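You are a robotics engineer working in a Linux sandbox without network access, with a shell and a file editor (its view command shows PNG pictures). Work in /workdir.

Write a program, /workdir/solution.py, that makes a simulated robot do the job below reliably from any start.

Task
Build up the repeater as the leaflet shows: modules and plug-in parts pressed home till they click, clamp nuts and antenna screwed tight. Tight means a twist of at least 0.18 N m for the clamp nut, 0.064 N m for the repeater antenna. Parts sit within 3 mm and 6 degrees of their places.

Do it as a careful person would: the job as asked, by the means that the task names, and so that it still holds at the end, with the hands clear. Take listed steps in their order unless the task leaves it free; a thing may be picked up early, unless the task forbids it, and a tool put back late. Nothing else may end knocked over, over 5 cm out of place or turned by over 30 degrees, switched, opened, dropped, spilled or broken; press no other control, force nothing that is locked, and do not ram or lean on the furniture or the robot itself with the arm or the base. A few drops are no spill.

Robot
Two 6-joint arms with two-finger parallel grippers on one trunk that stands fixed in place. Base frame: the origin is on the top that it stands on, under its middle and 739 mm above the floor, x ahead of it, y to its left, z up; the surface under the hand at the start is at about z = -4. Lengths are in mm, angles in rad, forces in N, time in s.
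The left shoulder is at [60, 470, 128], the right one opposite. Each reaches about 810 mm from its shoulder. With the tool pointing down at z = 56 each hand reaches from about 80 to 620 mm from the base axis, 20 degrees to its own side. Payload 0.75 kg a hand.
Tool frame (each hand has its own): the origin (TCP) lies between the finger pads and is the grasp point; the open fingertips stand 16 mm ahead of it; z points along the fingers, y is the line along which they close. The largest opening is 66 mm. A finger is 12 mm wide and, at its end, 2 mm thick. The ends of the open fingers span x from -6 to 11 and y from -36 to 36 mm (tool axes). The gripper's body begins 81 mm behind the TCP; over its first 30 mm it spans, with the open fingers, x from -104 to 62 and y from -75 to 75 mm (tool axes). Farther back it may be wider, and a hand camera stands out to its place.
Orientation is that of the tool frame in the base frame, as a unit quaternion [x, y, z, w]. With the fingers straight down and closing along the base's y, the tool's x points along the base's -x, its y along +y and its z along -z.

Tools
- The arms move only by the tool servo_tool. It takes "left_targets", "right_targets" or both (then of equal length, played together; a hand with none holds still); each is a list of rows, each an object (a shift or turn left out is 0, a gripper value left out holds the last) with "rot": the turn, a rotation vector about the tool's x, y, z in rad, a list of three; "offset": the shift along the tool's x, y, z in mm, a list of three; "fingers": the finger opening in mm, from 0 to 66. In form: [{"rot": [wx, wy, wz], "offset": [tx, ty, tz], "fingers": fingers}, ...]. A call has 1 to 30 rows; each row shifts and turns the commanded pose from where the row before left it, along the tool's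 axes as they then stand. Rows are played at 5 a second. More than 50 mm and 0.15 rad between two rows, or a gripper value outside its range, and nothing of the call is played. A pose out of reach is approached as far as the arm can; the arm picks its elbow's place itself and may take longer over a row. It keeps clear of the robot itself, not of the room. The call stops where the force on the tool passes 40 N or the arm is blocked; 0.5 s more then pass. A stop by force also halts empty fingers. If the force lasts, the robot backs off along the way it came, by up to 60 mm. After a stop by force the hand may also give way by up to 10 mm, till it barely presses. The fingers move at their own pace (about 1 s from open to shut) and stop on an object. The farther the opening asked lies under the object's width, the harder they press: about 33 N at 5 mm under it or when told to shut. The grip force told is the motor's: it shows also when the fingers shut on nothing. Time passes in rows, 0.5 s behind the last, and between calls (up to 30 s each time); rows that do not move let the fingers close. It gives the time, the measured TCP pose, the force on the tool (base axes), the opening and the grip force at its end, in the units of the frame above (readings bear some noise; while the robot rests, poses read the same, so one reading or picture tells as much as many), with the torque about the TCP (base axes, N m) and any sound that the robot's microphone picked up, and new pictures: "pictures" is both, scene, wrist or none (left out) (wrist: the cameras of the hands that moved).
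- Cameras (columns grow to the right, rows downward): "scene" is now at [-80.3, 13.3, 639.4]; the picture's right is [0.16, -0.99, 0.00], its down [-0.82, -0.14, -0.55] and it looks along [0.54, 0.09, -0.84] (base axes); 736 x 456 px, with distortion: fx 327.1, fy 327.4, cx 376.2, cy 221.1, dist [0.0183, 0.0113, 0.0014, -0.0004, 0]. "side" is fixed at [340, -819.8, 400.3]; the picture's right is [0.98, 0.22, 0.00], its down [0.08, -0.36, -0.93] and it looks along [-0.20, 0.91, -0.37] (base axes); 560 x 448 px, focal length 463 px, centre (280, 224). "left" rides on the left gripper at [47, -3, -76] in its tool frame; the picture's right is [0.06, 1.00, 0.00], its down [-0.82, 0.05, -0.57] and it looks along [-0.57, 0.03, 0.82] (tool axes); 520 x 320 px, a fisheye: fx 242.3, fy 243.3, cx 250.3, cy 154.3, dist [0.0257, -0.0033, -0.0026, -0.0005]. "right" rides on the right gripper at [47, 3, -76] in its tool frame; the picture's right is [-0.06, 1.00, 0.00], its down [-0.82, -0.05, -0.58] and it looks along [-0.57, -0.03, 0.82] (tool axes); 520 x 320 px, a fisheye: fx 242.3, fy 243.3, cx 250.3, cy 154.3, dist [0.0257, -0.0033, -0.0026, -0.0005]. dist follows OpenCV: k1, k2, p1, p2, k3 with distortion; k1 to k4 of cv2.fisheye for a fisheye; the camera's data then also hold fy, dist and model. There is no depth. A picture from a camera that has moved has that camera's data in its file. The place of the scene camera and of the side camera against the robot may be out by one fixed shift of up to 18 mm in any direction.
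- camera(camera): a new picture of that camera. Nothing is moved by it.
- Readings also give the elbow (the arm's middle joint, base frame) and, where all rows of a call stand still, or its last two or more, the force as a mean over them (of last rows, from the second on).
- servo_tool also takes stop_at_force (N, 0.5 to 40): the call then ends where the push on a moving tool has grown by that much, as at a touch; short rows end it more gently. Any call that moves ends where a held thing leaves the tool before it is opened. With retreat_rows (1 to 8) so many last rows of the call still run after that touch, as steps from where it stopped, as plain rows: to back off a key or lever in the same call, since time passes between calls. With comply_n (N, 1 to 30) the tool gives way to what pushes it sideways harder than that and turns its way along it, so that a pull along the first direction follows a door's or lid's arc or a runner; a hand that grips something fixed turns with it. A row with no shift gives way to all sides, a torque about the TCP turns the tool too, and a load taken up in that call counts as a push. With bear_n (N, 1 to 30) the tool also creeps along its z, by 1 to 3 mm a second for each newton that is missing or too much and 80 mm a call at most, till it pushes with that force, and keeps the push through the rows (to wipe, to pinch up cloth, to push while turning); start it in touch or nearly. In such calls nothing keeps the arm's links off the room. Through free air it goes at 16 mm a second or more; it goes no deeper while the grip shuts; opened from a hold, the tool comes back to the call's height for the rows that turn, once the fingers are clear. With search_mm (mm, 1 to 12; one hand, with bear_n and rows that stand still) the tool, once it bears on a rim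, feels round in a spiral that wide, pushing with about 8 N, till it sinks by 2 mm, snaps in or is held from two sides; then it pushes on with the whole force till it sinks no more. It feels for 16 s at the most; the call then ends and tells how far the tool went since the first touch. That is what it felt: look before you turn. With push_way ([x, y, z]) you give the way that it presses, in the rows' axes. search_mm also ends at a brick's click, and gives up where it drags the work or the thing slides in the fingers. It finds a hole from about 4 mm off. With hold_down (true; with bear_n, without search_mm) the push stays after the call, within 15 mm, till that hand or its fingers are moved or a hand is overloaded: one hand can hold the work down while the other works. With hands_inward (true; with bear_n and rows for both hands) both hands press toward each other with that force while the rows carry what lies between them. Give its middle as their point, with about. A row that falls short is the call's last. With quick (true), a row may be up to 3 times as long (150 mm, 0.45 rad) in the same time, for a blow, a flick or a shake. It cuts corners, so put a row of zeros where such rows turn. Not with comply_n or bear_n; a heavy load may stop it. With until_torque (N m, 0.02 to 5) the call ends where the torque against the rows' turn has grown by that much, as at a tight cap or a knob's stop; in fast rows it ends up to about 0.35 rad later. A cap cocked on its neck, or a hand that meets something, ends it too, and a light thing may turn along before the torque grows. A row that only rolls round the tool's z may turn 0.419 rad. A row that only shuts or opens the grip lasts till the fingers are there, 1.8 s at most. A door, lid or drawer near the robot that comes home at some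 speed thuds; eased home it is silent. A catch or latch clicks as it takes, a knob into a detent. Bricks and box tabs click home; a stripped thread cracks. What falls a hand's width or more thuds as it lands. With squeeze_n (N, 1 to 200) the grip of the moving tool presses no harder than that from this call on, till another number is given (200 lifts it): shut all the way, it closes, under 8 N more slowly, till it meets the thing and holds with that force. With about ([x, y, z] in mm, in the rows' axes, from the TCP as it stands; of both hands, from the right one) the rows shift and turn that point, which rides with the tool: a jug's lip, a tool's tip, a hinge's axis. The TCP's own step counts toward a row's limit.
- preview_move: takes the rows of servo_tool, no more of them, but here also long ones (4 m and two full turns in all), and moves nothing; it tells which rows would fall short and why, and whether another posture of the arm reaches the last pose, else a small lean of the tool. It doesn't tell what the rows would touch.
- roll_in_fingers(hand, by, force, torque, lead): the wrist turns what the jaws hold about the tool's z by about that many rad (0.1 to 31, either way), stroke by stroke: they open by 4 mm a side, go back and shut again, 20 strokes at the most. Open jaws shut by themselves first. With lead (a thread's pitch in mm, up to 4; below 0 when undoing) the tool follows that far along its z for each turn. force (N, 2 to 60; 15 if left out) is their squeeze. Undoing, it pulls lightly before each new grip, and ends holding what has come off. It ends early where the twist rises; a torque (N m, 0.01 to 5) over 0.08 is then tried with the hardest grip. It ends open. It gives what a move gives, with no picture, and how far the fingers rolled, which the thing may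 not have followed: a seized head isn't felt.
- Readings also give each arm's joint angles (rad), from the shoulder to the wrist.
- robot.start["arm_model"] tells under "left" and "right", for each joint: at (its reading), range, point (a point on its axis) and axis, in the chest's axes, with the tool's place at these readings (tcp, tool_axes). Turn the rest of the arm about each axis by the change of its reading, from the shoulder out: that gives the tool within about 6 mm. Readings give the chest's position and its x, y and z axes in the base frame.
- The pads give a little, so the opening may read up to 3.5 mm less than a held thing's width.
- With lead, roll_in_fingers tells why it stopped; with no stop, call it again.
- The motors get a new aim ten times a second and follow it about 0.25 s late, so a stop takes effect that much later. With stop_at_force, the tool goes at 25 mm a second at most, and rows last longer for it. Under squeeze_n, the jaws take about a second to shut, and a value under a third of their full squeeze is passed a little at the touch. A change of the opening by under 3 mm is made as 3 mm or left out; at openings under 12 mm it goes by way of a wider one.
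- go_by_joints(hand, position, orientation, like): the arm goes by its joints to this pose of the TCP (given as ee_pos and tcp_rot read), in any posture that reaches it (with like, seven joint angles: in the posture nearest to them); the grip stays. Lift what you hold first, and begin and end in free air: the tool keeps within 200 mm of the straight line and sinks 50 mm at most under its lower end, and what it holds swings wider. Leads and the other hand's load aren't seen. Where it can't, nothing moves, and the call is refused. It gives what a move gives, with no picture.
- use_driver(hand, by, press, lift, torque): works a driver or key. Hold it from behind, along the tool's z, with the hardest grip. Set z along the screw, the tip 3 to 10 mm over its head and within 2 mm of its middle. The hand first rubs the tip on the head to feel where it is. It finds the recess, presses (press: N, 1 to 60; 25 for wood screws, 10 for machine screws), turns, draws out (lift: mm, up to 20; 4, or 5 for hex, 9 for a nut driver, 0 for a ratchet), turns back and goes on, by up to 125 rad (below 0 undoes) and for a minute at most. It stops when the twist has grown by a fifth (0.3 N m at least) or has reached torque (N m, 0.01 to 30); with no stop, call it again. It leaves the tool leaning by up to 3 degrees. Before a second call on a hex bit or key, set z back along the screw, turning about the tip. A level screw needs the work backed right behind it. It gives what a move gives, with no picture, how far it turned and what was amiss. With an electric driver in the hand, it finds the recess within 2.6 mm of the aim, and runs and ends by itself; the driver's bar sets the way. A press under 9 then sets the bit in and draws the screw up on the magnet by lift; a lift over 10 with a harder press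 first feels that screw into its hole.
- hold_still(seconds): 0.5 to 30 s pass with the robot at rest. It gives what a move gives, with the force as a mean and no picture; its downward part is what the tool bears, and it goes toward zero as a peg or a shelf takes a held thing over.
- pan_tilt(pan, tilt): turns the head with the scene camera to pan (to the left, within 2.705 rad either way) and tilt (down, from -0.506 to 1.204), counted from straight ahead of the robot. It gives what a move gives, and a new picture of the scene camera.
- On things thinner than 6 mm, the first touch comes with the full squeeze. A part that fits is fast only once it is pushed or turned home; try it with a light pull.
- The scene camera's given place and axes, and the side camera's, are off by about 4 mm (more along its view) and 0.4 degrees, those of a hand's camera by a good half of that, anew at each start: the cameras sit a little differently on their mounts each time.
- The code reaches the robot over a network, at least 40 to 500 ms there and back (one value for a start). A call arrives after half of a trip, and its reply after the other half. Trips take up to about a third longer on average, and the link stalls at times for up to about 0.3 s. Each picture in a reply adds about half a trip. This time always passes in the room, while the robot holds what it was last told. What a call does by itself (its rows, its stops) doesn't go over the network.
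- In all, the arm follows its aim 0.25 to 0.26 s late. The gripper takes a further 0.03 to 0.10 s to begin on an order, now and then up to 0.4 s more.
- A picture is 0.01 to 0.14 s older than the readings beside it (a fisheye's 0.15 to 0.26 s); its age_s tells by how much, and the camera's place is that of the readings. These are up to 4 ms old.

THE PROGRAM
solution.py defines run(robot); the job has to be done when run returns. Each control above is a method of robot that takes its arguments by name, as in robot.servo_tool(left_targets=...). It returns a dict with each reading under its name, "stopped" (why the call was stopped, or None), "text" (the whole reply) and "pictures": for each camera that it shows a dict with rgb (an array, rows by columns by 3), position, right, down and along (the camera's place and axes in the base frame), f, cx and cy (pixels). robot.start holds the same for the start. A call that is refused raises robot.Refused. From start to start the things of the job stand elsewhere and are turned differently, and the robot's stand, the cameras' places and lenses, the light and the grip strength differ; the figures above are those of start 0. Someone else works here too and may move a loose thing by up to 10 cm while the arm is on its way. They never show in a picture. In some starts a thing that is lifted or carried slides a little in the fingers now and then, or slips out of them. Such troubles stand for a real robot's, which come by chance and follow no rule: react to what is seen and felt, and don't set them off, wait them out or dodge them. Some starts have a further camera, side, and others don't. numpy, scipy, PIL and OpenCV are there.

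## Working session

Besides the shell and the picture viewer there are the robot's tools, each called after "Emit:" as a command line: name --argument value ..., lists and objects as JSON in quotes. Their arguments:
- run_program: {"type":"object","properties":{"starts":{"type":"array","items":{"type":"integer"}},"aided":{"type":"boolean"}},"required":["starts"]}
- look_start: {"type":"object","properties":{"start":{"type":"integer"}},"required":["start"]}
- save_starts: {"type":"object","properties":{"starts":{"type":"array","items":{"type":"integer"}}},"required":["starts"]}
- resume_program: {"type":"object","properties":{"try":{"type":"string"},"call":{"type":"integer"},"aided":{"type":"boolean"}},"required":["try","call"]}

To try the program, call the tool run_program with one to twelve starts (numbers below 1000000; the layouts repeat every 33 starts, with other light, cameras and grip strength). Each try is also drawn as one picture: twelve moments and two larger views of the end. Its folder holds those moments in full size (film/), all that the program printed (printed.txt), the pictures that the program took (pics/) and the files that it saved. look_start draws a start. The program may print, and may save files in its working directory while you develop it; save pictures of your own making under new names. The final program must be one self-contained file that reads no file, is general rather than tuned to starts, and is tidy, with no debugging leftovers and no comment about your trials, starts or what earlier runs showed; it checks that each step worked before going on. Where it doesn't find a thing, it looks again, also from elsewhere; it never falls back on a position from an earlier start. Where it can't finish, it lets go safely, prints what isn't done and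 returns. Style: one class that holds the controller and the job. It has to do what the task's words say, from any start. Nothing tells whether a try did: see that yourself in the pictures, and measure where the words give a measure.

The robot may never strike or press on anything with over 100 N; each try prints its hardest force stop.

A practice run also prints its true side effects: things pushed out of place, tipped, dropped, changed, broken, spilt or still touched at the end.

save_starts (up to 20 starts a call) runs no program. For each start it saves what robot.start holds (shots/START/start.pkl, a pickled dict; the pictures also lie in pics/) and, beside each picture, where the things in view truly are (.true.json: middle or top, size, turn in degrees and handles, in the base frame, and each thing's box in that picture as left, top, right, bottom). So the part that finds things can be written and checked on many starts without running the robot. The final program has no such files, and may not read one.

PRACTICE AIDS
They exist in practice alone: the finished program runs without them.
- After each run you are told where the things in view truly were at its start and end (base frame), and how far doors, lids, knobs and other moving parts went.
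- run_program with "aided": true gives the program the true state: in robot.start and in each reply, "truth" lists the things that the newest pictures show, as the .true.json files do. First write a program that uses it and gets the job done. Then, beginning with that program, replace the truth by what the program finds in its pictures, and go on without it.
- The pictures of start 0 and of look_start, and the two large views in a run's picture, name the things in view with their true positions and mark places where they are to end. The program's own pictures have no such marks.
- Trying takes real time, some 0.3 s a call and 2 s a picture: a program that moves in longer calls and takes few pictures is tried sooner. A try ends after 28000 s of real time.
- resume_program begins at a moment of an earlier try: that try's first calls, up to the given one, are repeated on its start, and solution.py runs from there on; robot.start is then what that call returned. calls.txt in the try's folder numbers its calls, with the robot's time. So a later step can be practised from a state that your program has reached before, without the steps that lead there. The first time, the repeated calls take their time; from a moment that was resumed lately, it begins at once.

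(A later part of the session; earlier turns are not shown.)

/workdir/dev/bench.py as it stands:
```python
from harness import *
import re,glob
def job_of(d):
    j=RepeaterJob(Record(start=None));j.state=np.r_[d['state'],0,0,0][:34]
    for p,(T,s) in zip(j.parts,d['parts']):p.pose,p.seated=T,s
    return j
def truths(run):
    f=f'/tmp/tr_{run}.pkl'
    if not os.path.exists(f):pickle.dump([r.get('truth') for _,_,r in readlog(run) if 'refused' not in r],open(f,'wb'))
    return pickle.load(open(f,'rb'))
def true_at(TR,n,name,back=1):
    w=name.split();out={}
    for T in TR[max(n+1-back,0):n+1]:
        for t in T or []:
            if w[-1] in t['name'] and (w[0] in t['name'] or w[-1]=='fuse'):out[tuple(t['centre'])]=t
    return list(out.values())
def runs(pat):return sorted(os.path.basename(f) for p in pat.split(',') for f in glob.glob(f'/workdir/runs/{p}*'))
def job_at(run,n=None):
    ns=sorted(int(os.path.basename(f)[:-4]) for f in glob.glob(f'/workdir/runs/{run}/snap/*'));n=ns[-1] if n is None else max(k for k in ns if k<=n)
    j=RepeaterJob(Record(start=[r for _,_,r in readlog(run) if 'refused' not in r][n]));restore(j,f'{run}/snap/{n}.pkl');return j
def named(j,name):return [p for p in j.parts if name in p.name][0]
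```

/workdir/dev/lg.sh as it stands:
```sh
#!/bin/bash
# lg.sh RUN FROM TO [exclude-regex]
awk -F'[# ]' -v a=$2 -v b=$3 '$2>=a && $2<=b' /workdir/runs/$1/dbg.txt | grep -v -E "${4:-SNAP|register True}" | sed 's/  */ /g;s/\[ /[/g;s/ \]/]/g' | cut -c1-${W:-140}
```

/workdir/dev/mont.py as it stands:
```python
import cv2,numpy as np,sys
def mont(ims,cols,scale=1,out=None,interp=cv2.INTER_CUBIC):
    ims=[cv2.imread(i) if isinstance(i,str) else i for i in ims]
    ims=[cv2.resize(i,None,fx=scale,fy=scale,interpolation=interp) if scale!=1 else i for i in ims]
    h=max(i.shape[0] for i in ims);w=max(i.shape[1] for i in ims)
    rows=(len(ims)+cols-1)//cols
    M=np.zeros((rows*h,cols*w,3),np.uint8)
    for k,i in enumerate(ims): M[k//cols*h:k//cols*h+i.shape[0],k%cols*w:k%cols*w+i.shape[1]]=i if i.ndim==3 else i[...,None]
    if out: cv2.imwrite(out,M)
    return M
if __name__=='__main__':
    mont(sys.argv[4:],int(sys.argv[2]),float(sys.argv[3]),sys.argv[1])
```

View /workdir/v/a.png

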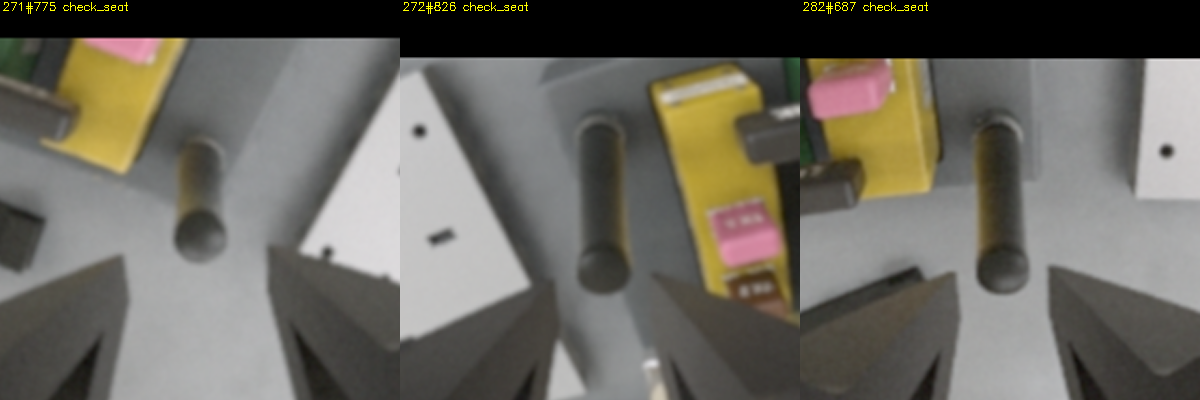

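```bash
cd /workdir && cat dev/turns.py; awk '/BEGIN left clamp/{f=1} /DONE left clamp/{f=0} f&&/stroke/{print}' runs/031_start265/dbg.txt | cut -c1-150 | sed 's/  */ /g'; awk '/BEGIN antenna/{f=1} f&&/stroke/{print}' runs/031_start265/dbg.txt | cut -c1-150| sed 's/  */ /g'; echo; W=170 dev/lg.sh 031_start271 528 552
```

```text
# turns.py RUNPAT: rad turned till first stop, final torques
import sys,glob,re
for f in sorted(g for p in sys.argv[1].split(',') for g in glob.glob(f'/workdir/runs/{p}*/dbg.txt')):
    out=f.split('/')[3][-3:];S=[]
    for l in open(f):
        m=re.search(r'stroke (\S+) (\S+) (True|False) (\S+) \[.*?\] \[.*?\] (\S+)',l)
        if m:S.append((float(m[1]),m[3]=='True',float(m[4]),float(m[5])))
        if S and re.search('DONE|MISHAP',l):
            out+=f" | {l.split()[3][:3]} {sum(s[2] for s in S if s[0]>2):.0f}+{'/'.join(f'{s[2]:.1f}' for s in S if s[0]==1)} t{max([abs(s[3]) for s in S if s[0]<1] or [0]):.2f}{'X' if 'MISHAP' in l else ''}";S=[]
    print(out)
#271 802 stroke 5.3 0.11 False 5.29 [-0.4 0.3 -1.3] [ 2.6 -1. -0.1] 0.01 24.0 31.0
#276 813 stroke 5.3 0.11 False 5.30 [-0.4 0.2 -0.9] [ 0.7 -0.4 -2.6] 0.01 24.2 31.1
#281 823 stroke 5.3 0.11 False 5.29 [-1. 0.4 -0.3] [-1.1 2.1 0.2] 0.03 24.2 30.6
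#286 834 stroke 5.3 0.11 False 5.29 [-0.5 0.3 -0.2] [ 0.3 -1.2 -1.4] 0.02 24.2 31.2
#291 844 stroke 5.3 0.11 False 5.29 [-0.3 0.3 0.1] [-0.7 -0.3 -0.1] 0.02 24.2 31.1
#296 856 stroke 5.3 0.11 False 5.29 [0.2 0.5 0.2] [ 4.2 -2.1 -0.2] 0.01 24.2 31.1
#301 867 stroke 5.3 0.11 False 5.30 [-0.2 0.2 0.2] [ 2.9 -2.7 -0.2] 0.02 24.2 31.1
#307 880 stroke 5.3 0.11 True 4.86 [-0.3 0.4 0.6] [ 3.9 -1.3 1.7] -0.11 24.0 31.2
#313 888 stroke 1.0 0.19 True 0.55 [ 0.7 -1.6 0.3] [-1.7 1.3 0.5] -0.23 24.2 30.7
#318 894 stroke 0.6 0.00 False 0.58 [ 0.9 -5.4 -0.2] [ 2.9 -5.7 -0.2] 0.09 24.0 31.2
#323 900 stroke 0.6 0.00 False 0.58 [ 0.7 -5.1 0.1] [ 0.9 -4. 0.6] 0.02 24.0 30.8
#328 906 stroke 0.6 0.00 False 0.59 [ 0.9 -5.1 0.1] [ 6.3 -5.6 1. ] 0.08 24.2 31.3
#800 2166 stroke 5.3 0.04 False 5.30 [ 0.4 0. -1.6] [ 0.1 -2.1 -0.5] -0.01 12.2 31.1
#805 2179 stroke 5.3 0.04 False 5.29 [ 0.3 -0.2 -1.5] [ 0.7 -1.4 -2.6] -0.01 12.2 31.5
#810 2191 stroke 5.3 0.04 False 5.29 [-0.6 0.1 -1.4] [ 0.6 -2.4 0.5] 0.05 12.0 30.6
#816 2201 stroke 5.3 0.04 True 3.29 [-0.1 -0.1 -0.8] [-0.7 0.4 -0.2] -0.11 12.0 31.2
#822 2208 stroke 1.0 0.07 True 0.17 [-0.1 -2. -0.9] [ 0.1 -0.5 2.4] -0.1 12.2 31.2
#827 2214 stroke 0.6 0.00 False 0.58 [-0. -2. -1.2] [ 3.8 -5.6 -0.8] 0.08 12.2 30.5
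#832 2220 stroke 0.6 0.00 False 0.58 [ 0.3 -1.5 -1.8] [ 3.2 -4.7 -0.2] 0.09 12.2 30.6
#837 2226 stroke 0.6 0.00 False 0.59 [ 0.4 -1.2 -2.2] [ 5. -9.8 1.4] 0.09 12.2 30.8

#528 1479 PLAN front fuse left w26 c2.6 g0.6 -52>38 seat
#531 1496 approach 0.96/31 [326.6 -190. -68.8 -81.8 -44.7 44.8]
#534 1502 fingers 0 -> 24.8 off [0.7 0.8 0.4] moved [0.1 -0.7 -0.] 33.3
#535 1504 grip 0.92/31 [0.1 -0.5 0.1 0.4 -0. 0.2]
#536 1510 grip 0.89/31 [0.3 -0.4 -0.2 -0.8 0. 0.1]
#537 1513 grip 0.85/31 [0.3 -0.3 -0.2 -0.2 0. 0.1]
#540 1519 SLID 0.79/31 [0.3 -0.4 -0. -0.3 0. -0.]
#540 1519 miss [0.7 0. 4.8 0.5 -0.3 0.] [-4.2 5.3 11.7] IN aim [0. 0.] lag [0.8 -0.1 2.4]
#541 1521 push left 13 [-0.2 0.1 4.5] [-3.1 6.7 16.8]
#542 1522 push left 18 [0. 0.1 4.2] [-5.4 6.2 26.9]
#543 1524 push left 23 [-0.2 0.5 0.3] [-2.9 5.7 27.]
#544 1526 servo_tool: stopped in row 5 (left hand): the force on the tool passed i | stopped in row 5 (left hand): the force on the tool passed its limit at 41 N (the rea
#544 1526 MISHAP front fuse the force on the tool passed its limit at 
#546 1530 CALL lay_down
#548 1537 grip 0.94/31 [-0.1 -0.2 0.2 0.5 -0.2 -0.1]
#552 1543 fingers 38 -> 37.4 off [0. 0. 0.1] moved [-0.2 0.5 -0.2] 0.1
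```

```bash
cd /workdir && W=170 dev/lg.sh 031_start286 196 225; grep -n MISHAP runs/030_start294/dbg.txt runs/031_start265/dbg.txt
```

```text
#197 660 fingers 20 -> 20.3 off [-0.2 -0. -0.7] moved [-0.3 -0.3 -0.1] 0.0
#198 663 check_seat 0.94/25 [-0. -1.6 3.1 0.1 -1.7 0.1]
#198 663 DONE clamp bar
#198 663 BEGIN left clamp nut
#199 668 inspect left clamp nut right 0.93 False [63. 112. 8.] [0. -0. 1.] [0.93]
#200 676 inspect left clamp nut right 0.95 True [64. 111. 8.] [0. -0. 1.] [0.93, 0.95]
#200 676 PLAN left clamp nut right w25 c4.0 g0.0 8>7 [20. -220. 7.]
#202 686 approach 0.96/42 [177.9 66.1 -81. 0. 0.3 -178.1]
#204 691 settle [0.6 -2. -2.] [2. 3. 3.2]
#208 701 MISHAP left clamp nut the fingers are blocked
#210 704 fingers 41 -> 40.2 off [-0.1 -0.4 0.1] moved [0.2 -1.2 -0.] 0.0
#212 709 inspect left clamp nut right 0.89 False [64. 113. 7.] [0. -0. 1.] [0.89]
#213 716 inspect left clamp nut right 0.92 True [63. 112. 7.] [0. -0. 1.] [0.89, 0.94]
#213 716 PLAN left clamp nut right w25 c5.2 g0.6 8>7 [20. -220. 7.]
#214 724 approach 0.88/43 [178. 66. -81.8 0.2 0.1 -179.6]
#217 731 fingers 0 -> 24.8 off [0.7 -1. -1.1] moved [0.9 -0.7 -0.1] 32.7
#218 733 grip 0.87/58 [-0.1 -0.1 -0.9 0.3 -0. 0.]
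#220 743 SLID 0.75/57 [-0.1 -0. -1.7 -0. -0.2 0.]
#224 749 fingers 38 -> 37.8 off [0. 0.1 -0.1] moved [0.1 0.3 -0.] 0.1
#225 752 PLAN left clamp nut left w25 c0.5 g0.0 -30>-30 seat
runs/030_start294/dbg.txt:239:#298 800 MISHAP right clamp nut the fingers are blocked
runs/031_start265/dbg.txt:150:#160 488 MISHAP transmitter module out of reach
runs/031_start265/dbg.txt:164:#178 542 MISHAP transmitter module out of reach
```

```bash
cd /workdir && python dev/turns.py 022,028,029,030; for d in runs/03[01]_*; do grep -h "stroke 0.6" $d/dbg.txt | sed 's/  */ /g; s/\[ /[/g' | awk -v n=${d: -3} '{printf "%s", (NR==1? n" ":""); printf "(%s %s) %s%s", $8,$9,$(NF-2), (NR%3==0?" | ":" ")} END{print ""}' | tr -d '[]'; done
```

```text
199 | lef 41+0.9 t0.38 | rig 37+0.9 t0.29X | rig 0+0.4 t0.30X | rig 0+0.5 t0.30 | ant 19+0.1 t0.17
201 | lef 41+0.8 t0.36 | rig 37+1.0/0.9 t0.36 | ant 19+0.1 t0.17
202 | lef 42+0.4 t0.35 | ant 19+0.1 t0.27
204 | lef 42+0.4 t0.23 | rig 37+1.0/0.5 t0.36 | ant 19+0.3 t0.16
207 | lef 41+0.4 t0.42 | rig 36+1.0/0.8 t0.15 | ant 19+0.4 t0.22
208 | lef 41+0.7 t0.50 | rig 35+1.0/1.0/0.8 t0.39 | ant 19+0.4 t0.17
209 | lef 41+0.7 t0.47 | rig 38+0.9 t0.20 | ant 19+0.5 t0.30
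210 | lef 41+0.6 t0.14 | rig 36+1.0/1.0/0.5 t0.18 | ant 19+0.1 t0.28
223 | lef 41+0.5 t0.30 | rig 38+0.8 t0.48
231 | lef 41+1.0/0.1 t0.49 | rig 36+1.0/0.8 t0.31 | ant 19+0.1 t0.27
233 | lef 42+0.6 t0.21 | rig 36+1.0/0.7 t0.16 | ant 19+0.3 t0.18
235 | lef 42+0.2 t0.32 | rig 36+1.0/1.0/0.2 t0.14 | ant 19+0.1 t0.26
244 | lef 42+0.4 t0.34 | rig 37+1.0/1.0/0.2 t0.40 | ant 20+0.1 t0.17
245 | lef 42+0.1 t0.25 | rig 36+1.0/0.8 t0.29 | ant 19+0.1 t0.20
246 | lef 41+0.6 t0.51 | rig 36+1.0/0.9 t0.34 | ant 19+0.1 t0.26
247 | lef 41+0.7 t0.28 | rig 37+1.0/0.7 t0.34 | ant 19+0.1 t0.21
248 | lef 42+0.4 t0.34 | rig 37+0.9 t0.07
256 | lef 41+0.7 t0.47 | rig 36+1.0/0.7 t0.42
249 | lef 41+0.7 t0.47 | rig 36+1.0/0.8 t0.37 | ant 19+0.1 t0.14
250 | lef 41+0.7 t0.50 | rig 37+1.0/0.7 t0.21 | ant 19+0.2 t0.25
251 | lef 42+0.5 t0.43 | rig 36+1.0/0.9 t0.30
252 | lef 41+0.8 t0.26 | rig 36+1.0/0.8 t0.22 | ant 19+0.4 t0.15
253 | lef 41+0.6 t0.17 | rig 37+1.0/0.7 t0.12 | ant 19+0.5 t0.24
254 | lef 41+0.5 t0.27 | rig 36+1.0/0.9 t0.16 | ant 19+0.3 t0.15
255 | lef 41+0.7 t0.51
281 | lef 41+0.7 t0.29 | rig 36+1.0/0.7 t0.34 | ant 19+0.1 t0.14
289 | lef 42+0.8 t0.45 | rig 37+1.0/0.8 t0.41 | ant 19+0.1 t0.25
283 | lef 42+0.4 t0.28 | rig 36+1.0/0.9 t0.45 | ant 19+0.1 t0.27
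284 | lef 41+0.8 t0.34 | rig 37+0.9 t0.16 | ant 19+0.1 t0.20
288 | lef 41+0.4 t0.37 | rig 37+0.9 t0.30 | ant 19+0.2 t0.20
290 | lef 41+0.7 t0.46 | rig 36+1.0/1.0/0.1 t0.37 | ant 19+0.2 t0.26
291 | lef 41+0.7 t0.30 | rig 36+1.0/0.9 t0.26 | ant 19+0.1 t0.23
293 | lef 41+0.7 t0.49 | rig 36+1.0/0.7 t0.46 | ant 19+0.1 t0.32
294 | lef 41+0.9 t0.35 | rig 37+1.0/0.8 t0.19 | ant 19+0.2 t0.23
295 | lef 41+0.9 t0.40 | rig 36+1.0/0.5 t0.27 | ant 19+0.1 t0.31
296 | lef 41+0.3 t0.40 | rig 33+1.0/1.0/1.0/1.0/1.0/0.8 t0.38 | ant 19+0.2 t0.28
283 (1.2 0.4) 0.28 (0.9 0.5) 0.15 (1. 0.8) 0.16 | (1.4 -0.3) 0.45 (2. 1.) 0.42 (2.3 2.1) 0.39 | (1.1 -0.1) 0.27 (0.5 -0.5) 0.22 (1. -0.5) 0.26 | 
284 (1.3 -0.2) 0.34 (1.5 1.3) 0.33 (1.5 1.4) 0.31 | (-1.7 1.8) 0.16 (-0.5 1.5) 0.15 (-0.6 1.7) 0.11 | (1.1 1.) 0.19 (-0.2 0.8) 0.2 (-2.2 1.1) 0.2 | 
288 (1.5 1.5) 0.37 (1.4 1.8) 0.15 (1.4 2.1) 0.07 | (1.6 2.6) 0.26 (1.9 3.3) 0.3 (0.8 0.6) 0.25 | (1.7 1.1) 0.16 (1.3 0.2) 0.15 (1.8 1.3) 0.2 | 
290 (0.7 -1.9) 0.46 (0.7 0.4) 0.41 (0.8 0.6) 0.34 | (0.6 0.9) 0.34 (-0.2 -0.6) 0.37 (-0.2 -0.2) 0.37 | (0.5 0.2) 0.23 (1.7 1.6) 0.23 (1.8 2.1) 0.26 | 
291 (0.8 -0.5) 0.24 (1.1 0.5) 0.3 (0.9 -0.) 0.28 | (-1.3 1.9) 0.21 (-1.1 1.9) 0.26 (-2.3 2.1) 0.25 | (1.2 0.7) 0.19 (0.3 1.) 0.22 (-0.2 1.) 0.23 | 
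293 (0.9 -2.7) 0.43 (1.3 0.3) 0.43 (1.2 0.7) 0.49 | (-1.2 -1.6) 0.46 (-1.2 -1.7) 0.45 (-1.2 -2.1) 0.42 | (0.6 0.9) 0.27 (0. 0.9) 0.29 (-0.6 0.8) 0.32 | 
294 (0.8 -2.8) 0.28 (0.9 -0.7) 0.35 (0.8 -0.1) 0.29 | (-3.9 1.8) 0.18 (-4.3 2.) 0.19 (-3.7 1.9) 0.18 | (0.5 0.7) 0.16 (-3.1 0.5) 0.19 (-1.2 0.6) 0.23 | 
295 (0.5 -1.8) 0.4 (-0.2 -5.7) 0.08 (0. -5.3) 0.19 | (0.5 0.4) 0.24 (0.2 0.1) 0.27 (-2. -4.7) 0.12 | (1.3 -1.) 0.24 (2.6 1.2) 0.3 (3.1 1.9) 0.31 | 
296 (1. -1.1) 0.4 (1.1 0.7) 0.19 (1.1 0.7) 0.18 | (-2.9 2.1) 0.35 (-2.7 1.7) 0.38 (-5. 2.7) 0.36 | (0.6 0.8) 0.26 (-0.8 0.8) 0.25 (-2.3 1.1) 0.28 | 
265 (0.9 -5.4) 0.09 (0.7 -5.1) 0.02 (0.9 -5.1) 0.08 | (0.3 -0.1) 0.23 (0.1 0.1) 0.28 (0.5 0.4) 0.31 | (-0. -2.) 0.08 (0.3 -1.5) 0.09 (0.4 -1.2) 0.09 | 

268 (1. 0.2) 0.34 (1.1 0.7) 0.26 (0.9 0.3) 0.26 | (-0.4 1.3) 0.19 (-1.4 1.8) 0.27 (-2.8 2.3) 0.2 | (0.2 0.8) 0.2 (-0. 0.9) 0.21 (0.2 0.6) 0.26 | 
269 (1. 1.2) 0.19 (0.6 0.8) 0.27 (0.5 0.) 0.31 | (-2.1 2.) 0.3 (-1.6 1.7) 0.27 (-2.1 2.) 0.28 | (1.8 0.1) 0.2 (1.2 0.3) 0.23 (-1.8 1.) 0.23 | 
271 (0.4 -3.8) 0.36 (0.7 -1.) 0.4 (0.9 0.3) 0.49 | (-0.1 1.5) 0.25 (-2.8 1.8) 0.29 (-2.6 1.8) 0.31 | (0.8 0.8) 0.31 (-1.9 0.8) 0.36 (-1.3 1.) 0.31 | (-1. 0.8) 0.31 (-2.4 1.) 0.37 (-1.7 1.) 0.32 | 
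272 (0.1 -4.) 0.26 (0.2 -3.9) 0.25 (0.6 -0.2) 0.26 | (2. 2.) 0.32 (1.3 1.2) 0.28 (1.2 0.6) 0.32 | (2.1 0.5) 0.18 (2. 0.1) 0.21 (2.5 1.5) 0.2 | 
282 (0.7 0.8) 0.34 (1. 2.) 0.3 (1. 1.3) 0.29 | (0.1 1.3) 0.25 (-2. 1.8) 0.25 (-1.8 1.5) 0.22 | (-1.4 1.) 0.19 (-1.3 1.) 0.22 (-0.5 1.1) 0.22 | 
286 (0.3 -3.4) 0.38 (0.8 -0.3) 0.4 (1.1 0.7) 0.49 | (-1.5 2.6) 0.28 (-1.9 2.7) 0.26 (-3.5 3.2) 0.29 | (1.8 0.6) 0.14 (0.7 0.8) 0.12 (1.7 0.6) 0.18 | 
292 (1.2 0.7) 0.32 (1.6 2.6) 0.2 (1.6 3.1) 0.14 | (-2.3 2.1) 0.19 (-2.2 2.2) 0.15 (-2.8 2.2) 0.21 | (-1.3 1.1) 0.13 (-0.9 1.) 0.08 (-1. 1.1) 0.12 | 
```

```bash
cd /workdir && grep -n "^#54[3-6]" runs/031_start271/dbg.txt | cut -c1-900; sed -n 541,548p runs/031_start271/calls.txt | cut -c1-250; W=170 dev/lg.sh 031_start271 552 590; cat dev/tools.py | head -60
```

```text
398:#543 1524  push left 23 [-0.2  0.5  0.3] [-2.9  5.7 27. ]
399:#544 1526    servo_tool: stopped in row 5 (left hand): the force on the tool passed i | stopped in row 5 (left hand): the force on the tool passed its limit at 41 N (the readings are from after the stop); the commanded pose is now the measured one
400:#544 1526 MISHAP front fuse the force on the tool passed its limit at 
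401:#546 1530 CALL lay_down
541 1520.9 s servo_tool
542 1522.5 s servo_tool
543 1524.2 s servo_tool
544 1526.2 s servo_tool
545 1527.4 s servo_tool
546 1529.5 s servo_tool
547 1530.7 s go_by_joints
548 1536.6 s servo_tool
#552 1543 fingers 38 -> 37.4 off [0. 0. 0.1] moved [-0.2 0.5 -0.2] 0.1
#554 1550 inspect front fuse left 0.96 True [0. -219. 4.] [0. -1. -0.] [0.96]
#554 1550 PLAN front fuse left w26 c3.8 g1.5 -45>45 seat
#555 1556 approach 0.94/38 [82.2 -209.1 -68.9 -87.5 -23. 22.9]
#558 1562 fingers 0 -> 24.9 off [0.9 -0.4 0.4] moved [-0.3 0.1 -0.1] 33.2
#559 1564 grip 0.89/33 [0.3 -0.5 -0.6 -0.1 -0.1 0.2]
#560 1570 SLID 0.78/33 [0.4 -0.3 -0.4 0.2 -0.1 0.3]
#561 1573 grip 0.86/33 [-0. 0.1 -0.3 -0.5 -0. -0.]
#564 1579 grip 0.80/33 [0. -0.1 -0. -0.6 -0. 0.2]
#564 1579 miss [0.1 0.5 4.2 0.1 -0.3 0.2] [0.1 3.3 9.1] IN aim [0. 0.] lag [0. 0.6 1.8]
#565 1580 push left 13 [-0.2 -0.1 2.6] [1. -1.3 11.4]
#566 1582 push left 15 [-0.2 -0.2 1.] [-2.4 3.1 18.5]
#567 1584 push left 17 [-0.3 -0.1 0.9] [-2.8 -0.2 24.4]
#568 1585 push left 22 [-0.3 -0.1 0.8] [-3.6 5.4 29.3]
#569 1587 push left 27 [-0.3 -0.1 0.7] [-6.3 8.4 35.6]
#570 1588 grip 0.78/33 [0. -0.1 0. -0.6 -0.1 0.1]
#570 1588 miss [0.3 0.5 1.1 0.7 -1. 0.3] [-2.8 -0.1 4.7] IN aim [0. 0.] lag [-0. -0. 0.2]
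#572 1591 fingers 30 -> 29.8 off [0. 0. 0.1] moved [0.2 0.3 -0.1] 0.1
#573 1594 check_seat 0.96/33 [0.4 -0.7 4.6 2.1 -1.5 -0.]
#576 1603 press left 6 [0.2 -0.2 2.4] [-0.4 0.7 4.5]
#577 1605 press left 8 [0.6 -0.8 1.9] [2.8 -3.2 13.5]
#578 1607 press left 13 [0.8 -0.8 1.9] [-2.2 1.2 15.]
#579 1608 servo_tool: None | heard: snap
#579 1608 press left 18 [0.3 -0.6 -1.] [1. -0.7 21.5]
#580 1610 DONE front fuse
#580 1610 BEGIN teal crystal
#581 1614 inspect teal crystal left 0.89 True [-113. -186. 5.] [0. -1. -0.] [0.89]
#581 1614 PLAN teal crystal left w20 c2.6 g0.6 -38>52 seat
#582 1620 approach 0.82/41 [-91.4 -206.2 -67.2 -85.6 32.6 -32.7]
#585 1626 fingers 0 -> 18.9 off [0.9 -0.1 0.] moved [-1.3 0. -0.4] 33.3
#586 1628 SLID 0.57/41 [0.2 -0.2 -0.1 0.8 -0.1 0.2]
#587 1635 SLID 0.63/41 [-0.1 0.4 -0.5 1. 0.1 0.]
#588 1637 grip 0.73/41 [0.1 0. 0.1 -1.4 0.5 -0.1]
# dev helpers; needs the names of the solution in the same namespace
import pickle,json,time,sys,os,traceback
sys.path.insert(0,'/workdir/dev')
from mont import mont
np.set_printoptions(precision=2,suppress=True,linewidth=200)
U=np.array([1,1,1,57.3,57.3,57.3])
def loadpic(path):
    d=json.load(open(path.replace('.png','.json'))); d['rgb']=cv2.imread(path)[...,::-1].copy(); return d
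def draw(sights,sc=2,crop=None,gamma=.75,text=None):
    v=sights[0].view;im=(255*(np.clip(v.rgb[...,::-1],0,255)/255)**gamma).astype(np.uint8)
    im=cv2.resize(im,None,fx=sc,fy=sc,interpolation=cv2.INTER_CUBIC);allp=[]
    for s in sights:
        l=outline(s)
        if not len(l.pixels):continue
        g,c=find_edges(v,l,np.full(len(l.pixels),2.5));allp.append(l.pixels)
        for p,gg,cc in zip(l.pixels,g,c):
            q=((p+.5)*sc-.5)*4
            cv2.circle(im,(int(q[0]),int(q[1])),4,(0,255,0) if cc>.5 and abs(gg)<1.2 else (0,255,255) if cc>.5 else (0,0,255),-1,cv2.LINE_AA,2)
    if crop:
        c=(allp[0].mean(0)*sc).astype(int) if allp else np.array(im.shape[1::-1])//2
        w,h=(crop,crop) if np.isscalar(crop) else crop
        x=int(np.clip(c[0]-w//2,0,max(im.shape[1]-w,0)));y=int(np.clip(c[1]-h//2,0,max(im.shape[0]-h,0)));im=im[y:y+h,x:x+w].copy()
    if text: cv2.putText(im,text,(4,14),0,.45,(0,0,0),3);cv2.putText(im,text,(4,14),0,.45,(255,255,255),1)
    return im
def truth(s):
    return json.load(open(f'/workdir/shots/{s}/pics/000_scene.true.json'))['things']
class Rec:
    """logs every call and reply (pictures as png bytes)"""
    def __init__(s,robot):
        s.r=robot;s.start=robot.start;s.Refused=robot.Refused;s.f=open('log.pkl','wb');s.n=0;s.last=robot.start;s.put('start',{},robot.start)
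        s.out=open('dbg.txt','w');s.truth=robot.start.get('truth')
    def say(s,*a):
        print(f"#{s.n} {s.last['time_s']:.0f}",*a,file=s.out,flush=True)
    def put(s,name,kw,r):
        r=dict(r);r['pictures']={c:dict(p,rgb=cv2.imencode('.png',np.asarray(p['rgb'],np.uint8))[1]) for c,p in (r.get('pictures') or {}).items()}
        pickle.dump((name,kw,r),s.f);s.f.flush()
    def __getattr__(s,name):
        def f(**kw):
            try:r=getattr(s.r,name)(**kw)
            except s.r.Refused as e:
                s.say('REFUSED',name,e);s.put(name,kw,{'refused':str(e)});raise
            s.n+=1;s.last=r if 'time_s' in r else s.last;s.put(name,kw,r)
            if r.get('pictures'):s.truth=r.get('truth')
            ex=[l for l in r['text'].split('\n') if l.strip() and not l.startswith(('time_s','left_','right_','chest','head pan','left joints allow','right joints allow','stops so far'))]
            if ex or r['stopped']:s.say(f"   {name}:",str(r['stopped'])[:60],'|',' / '.join(ex)[:500])
            return r
        return f
def readlog(run):
    f=open(f'/workdir/runs/{run}/log.pkl','rb');L=[]
    while True:
        try:n,kw,r=pickle.load(f)
        except EOFError:return L
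        L.append((n,kw,r))
def pic(r,c):
    return dict(r['pictures'][c],rgb=cv2.imdecode(r['pictures'][c]['rgb'],1))
def slim(v):
    return dict(vars(v),rgb=cv2.imencode('.png',np.clip(v.rgb+.5,0,255).astype(np.uint8))[1],clear=cv2.imencode('.png',v.clear.astype(np.uint8))[1],slopes={})
def fat(d):
    v=Record(**{'leniency':.5 if d.get('lenient') else .3,**d})
    if v.rgb.ndim<3:v.rgb=cv2.imdecode(v.rgb,1);v.clear=cv2.imdecode(v.clear,0)>0
```

```bash
cd /workdir/dev && cat t44.py; python t44.py 031_start286 202 209; W=170 ./lg.sh 030_start294 290 299; python t44.py 030_start294 292 299
```

```text
from bench import *
run=sys.argv[1];L=[x for x in readlog(run) if 'refused' not in x[2]];a,b=map(int,sys.argv[2:4]);j=job_at(run,a)
for n in range(a,b+1):
    j.reading=r=L[n][2];h='left' if 'left_targets' in L[n][1] or L[n][1].get('hand')=='left' else 'right';T=j.tool(h);rows=L[n][1].get(h+'_targets',[])
    print(n,h,len(rows),'cmd',(T[:3,:3]@sum((np.array(x.get('offset',[0,0,0])) for x in rows),np.zeros(3))).round(1),'at',T[:3,3].round(1),j.joints(h).round(3)[:3],r[h+'_contact_force'],j.opening(h))
202 right 16 cmd [  53.3   -8.9 -272. ] at [473.4 -55.6  65.5] [0.82 0.85 0.77] [-5.4, -6.3, 0.4] 65.5
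203 right 3 cmd [ 4.5 -0.4 -8.9] at [475.6 -54.3  56.6] [0.82 0.87 0.77] [-4.7, -4.2, 2.2] 36.8
204 right 9 cmd [  3.   -3.3 -44.8] at [481.4 -58.   13.4] [0.81 0.93 0.81] [2.5, 3.7, 2.7] 36.8
205 right 7 cmd [ 3.7  4.3 32. ] at [482.  -57.9  24.8] [0.81 0.92 0.79] [-1.7, -2.0, -4.3] 36.8
206 right 8 cmd [ -4.8  -4.3 -32.3] at [480.7 -58.8  11.2] [0.81 0.92 0.82] [-2.6, -3.2, 1.7] 36.8
207 right 7 cmd [ 3.9  4.5 31.9] at [481.8 -58.   20.5] [0.81 0.93 0.79] [2.1, 2.1, -5.8] 36.8
208 right 8 cmd [ -4.9  -3.7 -30.1] at [479.9 -58.8   8.8] [0.81 0.93 0.83] [4.3, 3.8, 5.0] 36.0
209 right 2 cmd [0.1 0.6 5.1] at [479.8 -59.2   8.9] [0.81 0.93 0.83] [-2.8, -3.4, -1.5] 36.8
#290 774 fingers 30 -> 29.4 off [-0.2 -0.1 2.9] moved [0.3 0.3 1.] 0.0
#291 777 check_seat 0.93/39 [-0.7 -1.2 8.2 -1.1 1.9 -0.5]
#294 789 settle [0.6 0.2 5.9] [0.1 0.7 3.5]
#298 800 MISHAP right clamp nut the fingers are blocked
292 right 18 cmd [ 1.2  1.5 -6. ] at [402.9 -34.3 156.6] [0.92 0.74 0.67] [-3.5, -5.2, -2.1] 37.5
293 right 18 cmd [ 0.4 -0.6 -8. ] at [402.  -34.4 150.3] [0.91 0.75 0.68] [-9.8, -12.3, -4.5] 37.5
294 right 11 cmd [  0.7  -2.2 -49.7] at [403.7 -33.6 104.8] [0.9  0.78 0.77] [-0.6, 0.0, 3.5] 37.5
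295 right 9 cmd [ 0.9  1.9 18.3] at [403.6 -33.5 115.6] [0.9  0.79 0.71] [-7.7, -10.0, -3.5] 37.5
296 right 12 cmd [-0.9 -1.1 -1.9] at [404.2 -33.2 106.9] [0.9  0.79 0.75] [11.4, 14.8, 1.9] 37.5
297 right 10 cmd [0.6 0.8 2.8] at [403.7 -33.4 118.5] [0.9  0.79 0.71] [-9.7, -11.9, -3.9] 37.5
298 right 13 cmd [-1.1 -1.3 -4.8] at [403.8 -33.6 105.7] [0.9  0.79 0.75] [8.0, 10.8, 1.5] 37.5
299 right 2 cmd [0.3 1.1 0.2] at [403.8 -33.6 105.7] [0.9  0.79 0.75] [8.2, 9.2, 1.4] 37.5
```

```bash
cd /workdir && cat src/p7_plan.py src/p6b_search.py
```

```text
    # ------------------------------------------------------------ planning

    def grasp_costs(self, part, poses, usable, gape):
        """By pose, hand and grasp: how awkward it is to hold the part there; infinite where it can't be."""
        grasps, bodies = part.grasps, self.bodies(part)
        costs = np.full((len(poses), len(HANDS), len(usable)), np.inf)
        pairs = np.argwhere(usable & (poses[:, 2, :3] @ grasps.poses[:, :3, 2].T < -0.3))
        for batch in np.array_split(pairs, len(pairs) // 1500 + 1):
            for side, hand in enumerate(HANDS):
                tools = poses[batch[:, 0]] @ grasps.poses[batch[:, 1]]
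                joints = joints_for(hand, np.array([tools, tools @ shift(z=-STANDOFF), shift(z=part.lift) @ tools]))
                slack = np.where(abs(joints - joints[0]).max((0, 2)) < 0.7, joint_room(joints).min(0), -1)
                some = np.flatnonzero(slack > 0)
                _, fore, tool = arm_frames(hand, joints[:2, some])
                room = clearance(np.concatenate([balls_at(tool, HAND_BALLS), balls_at(fore, FOREARM_BALLS)], 2), bodies).min(0)
                some, room = some[room > 3], room[room > 3]
                widths, gaps = grasps.widths[batch[some, 1]], np.zeros(len(some))
                for width in np.unique(widths):
                    opening, alike = min(width + gape, OPEN), some[widths == width]
                    balls = np.vstack([finger_balls(opening)]
                                      + [finger_balls(opening)[::3] - (0, 0, back, 0) for back in (20, STANDOFF)])
                    gaps[widths == width] = np.minimum(clearance(balls_at(tools[alike], balls), bodies, 4.0),
                                                       self.own_room(hand, joints[:, alike], opening).min(0))
                cost = (0.06 * np.maximum(15 - room, 0) + 0.25 * (4 - gaps) + 4 * np.maximum(0.25 - slack[some], 0)
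                        + (1 + tools[some, 2, 2]) + 12 * stretch(joints[:, some]).max(0))
                costs[batch[some, 0], side, batch[some, 1]] = np.where(gaps > 0.3, cost, np.inf)
        return costs

    def free_spots(self, part):
        """Points on the table, well apart, with room for the part and the fingers."""
        x, y = np.meshgrid(np.arange(-360, 481, 20), np.arange(-260, 141, 20))
        feet = place(self.bench(), np.c_[x.ravel(), y.ravel(), 0 * x.ravel()])
        balls = np.c_[feet + 5 * EZ, np.full(len(feet), min(norm(part.size[[0, 2]]) / 2, 45))]
        room = clearance(balls[:, None], self.bodies(part)[1:], 70.0)
        reach = np.array([abs(norm(feet - shoulder) - 440) for shoulder in SHOULDERS.values()])
        merit = np.where(room > 18, room - 0.2 * reach.min(0) - 0.05 * reach.max(0), -np.inf)
        spots = []
        while len(spots) < 14 and np.isfinite(merit.max()):
            spots.append(feet[merit.argmax()])
            merit[norm(feet - spots[-1]) < 75] = -np.inf
        return spots

    def stops_for(self, part, rests):
        """Poses in which the part can be set down on the table in one of these ways."""
        stops = np.array([shift(*spot) @ turn("z", yaw * DEG) @ rest
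                          for spot in self.free_spots(part) for yaw in range(0, 360, 30) for rest in rests]).reshape(-1, 4, 4)
        return stops[clearance(balls_at(stops, part.balls), self.bodies(part)[1:]) > 15]

    def plan(self, part, aside=False):
        """The first move of the easiest way to the part's seat: a hand, a grasp and where to set it down, if at all.

        With aside the way has to lead over the table. None if there is no way.
        """
        grasps = part.grasps
        starts, seats = part.pose @ part.twins, self.chassis() @ part.seat @ part.twins
        first = self.grasp_costs(part, starts, np.ones(len(grasps.costs), bool), PICK_GAPE)
        if not np.isfinite(first).any():
            return None
        last = self.grasp_costs(part, shift(z=part.proud) @ seats, grasps.final, SEAT_GAPE)
        take, seat = first.min(0) + grasps.costs, last.min(0) + grasps.views
        onward, stops = seat, None
        for breadth in (30, 150):
            if (take + onward).min() < (5 + 2 * REGRASP if breadth > 30 else 5 * (not aside)):
                break
            usable = np.zeros(len(grasps.costs), bool)
            for costs in (*take, *(seat + grasps.costs)):
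                ranked = np.argsort(costs)[:np.isfinite(costs).sum()]
                usable[ranked[:breadth // 2]] = usable[ranked[::len(ranked) // breadth + 1]] = True
            usable[grasps.costs == 0] |= breadth > 30
            stops = self.stops_for(part, part.rests + [way for way in part.stands if abs(way[2, 0] * part.pose[2, 0]) > 0.9])
            middle = self.grasp_costs(part, stops, usable, PICK_GAPE)
            for _ in range(3):
                via = middle + (middle + grasps.costs + onward).min((1, 2), keepdims=True) + REGRASP
                onward = np.minimum(seat, via.min(0, initial=np.inf))
        total = take + (via.min(0, initial=np.inf) if aside else onward)
        if not np.isfinite(total.min()):
            return None
        side, grasp = np.unravel_index(total.argmin(), total.shape)
        part.pose = starts[first[:, side, grasp].argmin()]
        direct = onward[side, grasp] == seat[side, grasp] and not aside
        return Record(hand=HANDS[side], index=grasp, grasp=grasps.poses[grasp], width=grasps.widths[grasp], cost=total.min(),
                      twin=part.twins[last[:, side, grasp].argmin() * direct],
                      stop=None if direct else stops[via[:, side, grasp].argmin()])

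    def plan_touch(self, part, pose, point, way=0 * EX, width=0.0):
        """A hand and a tool pose that put the fingertips, a width apart, on a point of the part's top, and can go on by a way."""
        yaw, lean = (a.ravel() * DEG for a in np.meshgrid(range(0, 360, 15), range(-60, 61, 6)))
        edge = np.clip(lean / 0.3, -1, 1) * (4.85 if way.any() else 0)
        poses = shift(*point) @ shift(z=(4.85 - abs(edge)) * abs(np.sin(lean))) @ turn("z", heading(pose[:2, 0]) + yaw)
        poses = poses @ turn("y", np.pi + lean) @ shift(edge) @ shift(*-FINGER_TIP)
        others, costs = self.bodies(part), []
        for hand in HANDS:
            joints = joints_for(hand, np.array([poses, shift(*way) @ poses, shift(z=30) @ poses, shift(*way + 30 * EZ) @ poses]))
            slack = np.where(abs(joints - joints[0]).max((0, 2)) < 1, joint_room(joints).min(0), -1)
            room = np.minimum(self.room_at(hand, joints[0], width, others + [(part.model, shift(z=-3) @ pose)]),
                              self.room_at(hand, joints[1], width, others))
            cost = (3 * abs(lean) + 6 * np.maximum(0.3 - slack, 0) + np.maximum(2.5 - room, 0) + 0.6 * (hand != self.busy)
                    + 0.1 * abs(joints[0] - self.joints(hand)).sum(1) + 12 * stretch(joints[:2]).max(0))
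            costs.append(np.where((slack > 0) & (room > 0), cost, np.inf))
        side, best = np.unravel_index(np.argmin(costs), (len(HANDS), len(poses)))
        return Record(hand=HANDS[side], pose=poses[best], way=way, width=width) if np.isfinite(costs[side][best]) else None

    def plan_drag(self, part):
        """A touch that drags the part along a free, straight way to where more grasps reach it."""
        yaws, lengths = np.arange(0, 360, 20) * DEG + heading(self.bench()[:2, 0]), np.arange(0, 121, 5)
        ways = lengths[:, None, None] * turn("z", yaws)[:, :3, 0]
        poses = shift(*np.moveaxis(ways, -1, 0)) @ part.pose
        room = clearance(balls_at(shift(z=4) @ poses, part.balls), self.bodies(part), 1.0)
        ends = (np.minimum.accumulate(room) > room[0] - 1.5) & (lengths[:, None] % 30 == 0) & (lengths[:, None] > 0)
        ends[ends] = [not unsound(part, pose, self.hiders(part)) for pose in poses[ends]]
        costs = self.grasp_costs(part, (poses[ends][:, None] @ part.twins).reshape(-1, 4, 4), part.grasps.costs < 0.4, PICK_GAPE)
        counts = np.isfinite(costs).sum((1, 2)).reshape(-1, len(part.twins)).sum(1)
        spare = clearance(balls_at(poses[ends], part.balls), self.bodies(part)[1:], 40.0)
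        body, longest = part.model.boxes[0], part.pose[:3, part.size.argmax()] * part.size.max()
        points = place(part.pose, part.middle if part.kind == "antenna" else body.mean(0)) + np.outer((0, -0.2, 0.2), longest)
        width = 5.0 * (min((body[1] - body[0])[abs(part.pose[2, :3]) < 0.8]) > 17)
        for way in ways[ends][np.argsort(norm(ways[ends]) / 300 - spare / 100 - counts / counts.max(initial=1))][:8]:
            for point in on_top(points - 2 * unit(way), [(part.model, part.pose)]):
                touch = self.plan_touch(part, part.pose, point, way, width) if np.isfinite(point[2]) else None
                if touch:
                    return touch
        raise RuntimeError("the fingers can't get at it")

    # ------------------------------------------------------------ finding the parts

    def supports(self, part):
        """The wide things that the part may rest on, as (model, pose) pairs."""
        return [(TABLE, self.bench()), *self.hiders()[:2], *self.pads] + [
            (other.model, other.pose) for other in self.parts[:4] if other.pose is not None and other is not part]

    def is_taken(self, part, pose):
        """Whether the part's middle would lie in the body of one that is already fast."""
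        fast = [(Record(boxes=other.model.boxes[:1]), other.pose) for other in self.parts if other.seated]
        return clearance(balls_at(pose, np.r_[part.middle, 1][None]), fast) < 0

    def feet(self, part, point):
        """Points near this one at each height at which the part may rest there."""
        around = point + max(0.4 * np.median(part.size), 12) * np.array([0 * EX, EX, -EX, EY, -EY])
        levels = on_top(around, self.supports(part))[:, 2]
        if part.kind == "bar":
            return [at(*point[:2], z) for z in np.unique([levels.max(), *self.bench()[2, 3] + (0, BAR_REST)])]
        stacked = np.maximum(levels, on_top(around, self.hiders(part))[:, 2])
        return [at(*point[:2], z) for z in np.unique([*levels, stacked[0], stacked.max()])]

    def survey(self):
        """Looks the whole bench over with the head's camera and the hands', each time from other sides."""
        self.park()
        self.command("pan_tilt", pan=0.1, tilt=1.1)
        scene, again = self.last_view("scene"), self.state[BENCH_PLACE].any()
        if again:
            self.register(scene)
        elif not self.find_bench(scene):
            raise RuntimeError("the chassis and the tray are not seen")
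        views = []
        for hand, outlooks in OUTLOOKS.items():
            for x, y, bearing in outlooks + again * self.dice.uniform(-50, 50, np.shape(outlooks)):
                views.append(self.look_at([hand], place(self.bench(), at(x, y, 10)), 300, bearing=bearing * DEG))
        for view in filter(None, views):
            view.pose = self.camera_of(view, self.state)
        return [scene, *filter(None, views)]

    def search(self, parts, views):
        """Gives each of these parts the pose that the views bear out best, or else only a trace of where it may be."""
        lasts = {part.name: [] if part.pose is None else [part.pose] for part in parts}
        for part in parts:
            part.pose = None
        x, y = np.meshgrid(np.arange(-600, 720, GRID), np.arange(-420, 360, GRID))
        ground = on_top(place(self.bench(), np.dstack([x, y, 0 * x])), self.supports(parts[0]))
        parts = sorted(parts, key=lambda part: (part.size.max() < 100, part.holder is None, PAINTS[part.paint] is None,
                                                -part.size.max()))
        for height, group in itertools.groupby(parts, lambda part: 22 if part.size.max() > 100 else 8):
            drapes = [drape(view, ground + height * EZ, self.bodies()[1:]) for view in views]
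            for part in group:
                hints = [place(pose, part.middle) for pose in lasts[part.name]]
                hints += [] if part.holder is None else [place(self.tray(), part.holder)]
                hints = [np.unravel_index(norm((ground - point)[..., :2]).argmin(), x.shape) for point in hints]
                others = [(other.model, other.pose) for other in self.parts if other.pose is not None
                          and (PAINTS[part.paint] is None or other.paint == part.paint)]
                image = sum(paint_map(drapes, ground, tint) for tint in part.tints)
                cells = [(i, j) for i, j in (*hints, *blobs(image, part, 24))
                         if all(norm(ground[i, j, :2] - point[:2]) > 22 for point in part.ruled_out)
                         and clearance(np.r_[ground[i, j] + height * EZ, 0][None], others) > 2]
                best, part.trace = 0.4, shift(*ground[cells[0]]) @ part.rests[0] if cells else None
                for (rank, (i, j)), choice in itertools.product(enumerate(cells), range(min(len(views), 2))):
                    if best > 0.84 - 0.005 * rank:
                        break
                    view = views[np.argsort([-weights[i - 2:i + 3, j - 2:j + 3].sum() for _, weights in drapes])[choice]]
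                    result = recognise([view], part, self.feet(part, ground[i, j]), 1.3 * height, self.hiders(part),
                                       lasts[part.name] if (i, j) in hints[:1] else ())
                    merit = result.belief - 0.005 * rank + 0.2 * ((i, j) in hints and result.belief > 0.55)
                    if merit > best and not self.is_taken(part, result.pose):
                        best, part.pose = merit + 0.04, result.pose
                for view in views:
                    view.slopes.clear()

    def take_stock(self):
        """Finds the bench, the parts and the pad that the clamp bar lies on."""
        self.search(self.parts, self.survey())
        for part in self.parts:
            if part.kind == "bar" and part.pose is not None:
                pose = shift(*part.pose[:2, 3], self.bench()[2, 3] + BAR_REST) @ turn("z", heading(part.pose[:2, 0]))
                self.pads = [(BAR_PAD, pose)]

    def inspect(self, part, views):
        """Looks closely at a part, from more sides till it is clear how it lies; gives the belief in that, if any."""
        looks, sides = [], []
        standing = self.chassis() @ part.seat @ shift(z=part.proud)
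        for count in range(5):
            point = place(part.pose, part.middle)
            toward = unit(min((shoulder - point for shoulder in SHOULDERS.values()), key=norm)) - 1.3 * sum(sides)
            aslant = max(unit(part.sides @ part.pose[:3, :3].T), key=lambda side: side[:2] @ toward[:2] - 9 * (side[2] < 0.2))
            sides.append(aslant if count or on_end(part, part.pose) else EZ)
            view = self.look_at(HANDS, point, 125 + part.size.max() / 2, sides[-1], without=part)
            if view is None:
                break
            looks.append(view)
            guesses = [pose for pose in (part.pose, standing) if norm(place(pose, part.middle) - point) < 30]
            result = recognise(looks[-3:], part, self.feet(part, point), 14, self.hiders(part), guesses)
            if result.belief < min(0.36 + 0.1 * count, 0.54) or self.is_taken(part, result.pose):
                break
            part.pose = result.pose
            if result.belief > (0.56 if count else 0.78) and (result.sure or self.in_seat(part)):
                self.check_neighbours(part, view)
                return result.belief
        views += looks[-1:]
        return 0.0

    def check_neighbours(self, part, view):
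        """Brings the poses of the other loose parts in a close view up to date."""
        for other in self.parts:
            if other is part or other.seated or other.pose is None or norm((other.pose - view.pose)[:3, 3]) > 260:
                continue
            last, result = other.pose, refit([view], other, other.pose, RESTING * 1.5, self.hiders(other))
            if result.sought[0] > 20 and result.share > 0.55:
                other.pose = result.pose
            elif result.sought[0] > 20 and result.share < 0.3:
                self.search([other], [view])
                if other.pose is None or norm((other.pose - last)[:3, 3]) > 130:
                    other.pose = last

    def locate(self, part):
        """Finds a part: where it was last, else nearby, else anywhere on the bench.

        Much on the bench is grey, so a weak find of a grey part counts only if there is no better one.
        """
        views, last, finds = [], part.pose, [(0.0, None)]

        def confirmed():
            point, belief = place(part.pose, part.middle), self.inspect(part, views)
            if belief and (belief > 0.68 or PAINTS[part.paint] or self.in_seat(part)):
                part.ruled_out.clear()
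                return True
            part.ruled_out.append(point)
            finds.append((belief, part.pose))
            return False

        def found(tries):
            for _ in range(tries * bool(views)):
                self.search([part], views)
                if part.pose is None or confirmed():
                    return part.pose is not None
            return False

        if last is not None:
            if confirmed():
                return
            if not finds[-1][0]:
                part.ruled_out.pop()
            point = on_top(place(last, part.middle[None]), self.supports(part))[0]
            views += filter(None, [self.look_at(HANDS, point, 260, bearing=bearing) for bearing in (-1.6, 1.6)])
            if found(2):
                return
        views = self.survey()
        if found(2):
            return
        self.search([other for other in self.parts if not other.seated], views)
        if not found(3):
            part.ruled_out = part.ruled_out[2:] if part.pose is not None else []
            _, part.pose = max(finds, key=lambda find: find[0])
            if part.pose is None:
                raise RuntimeError("it is not seen")
```

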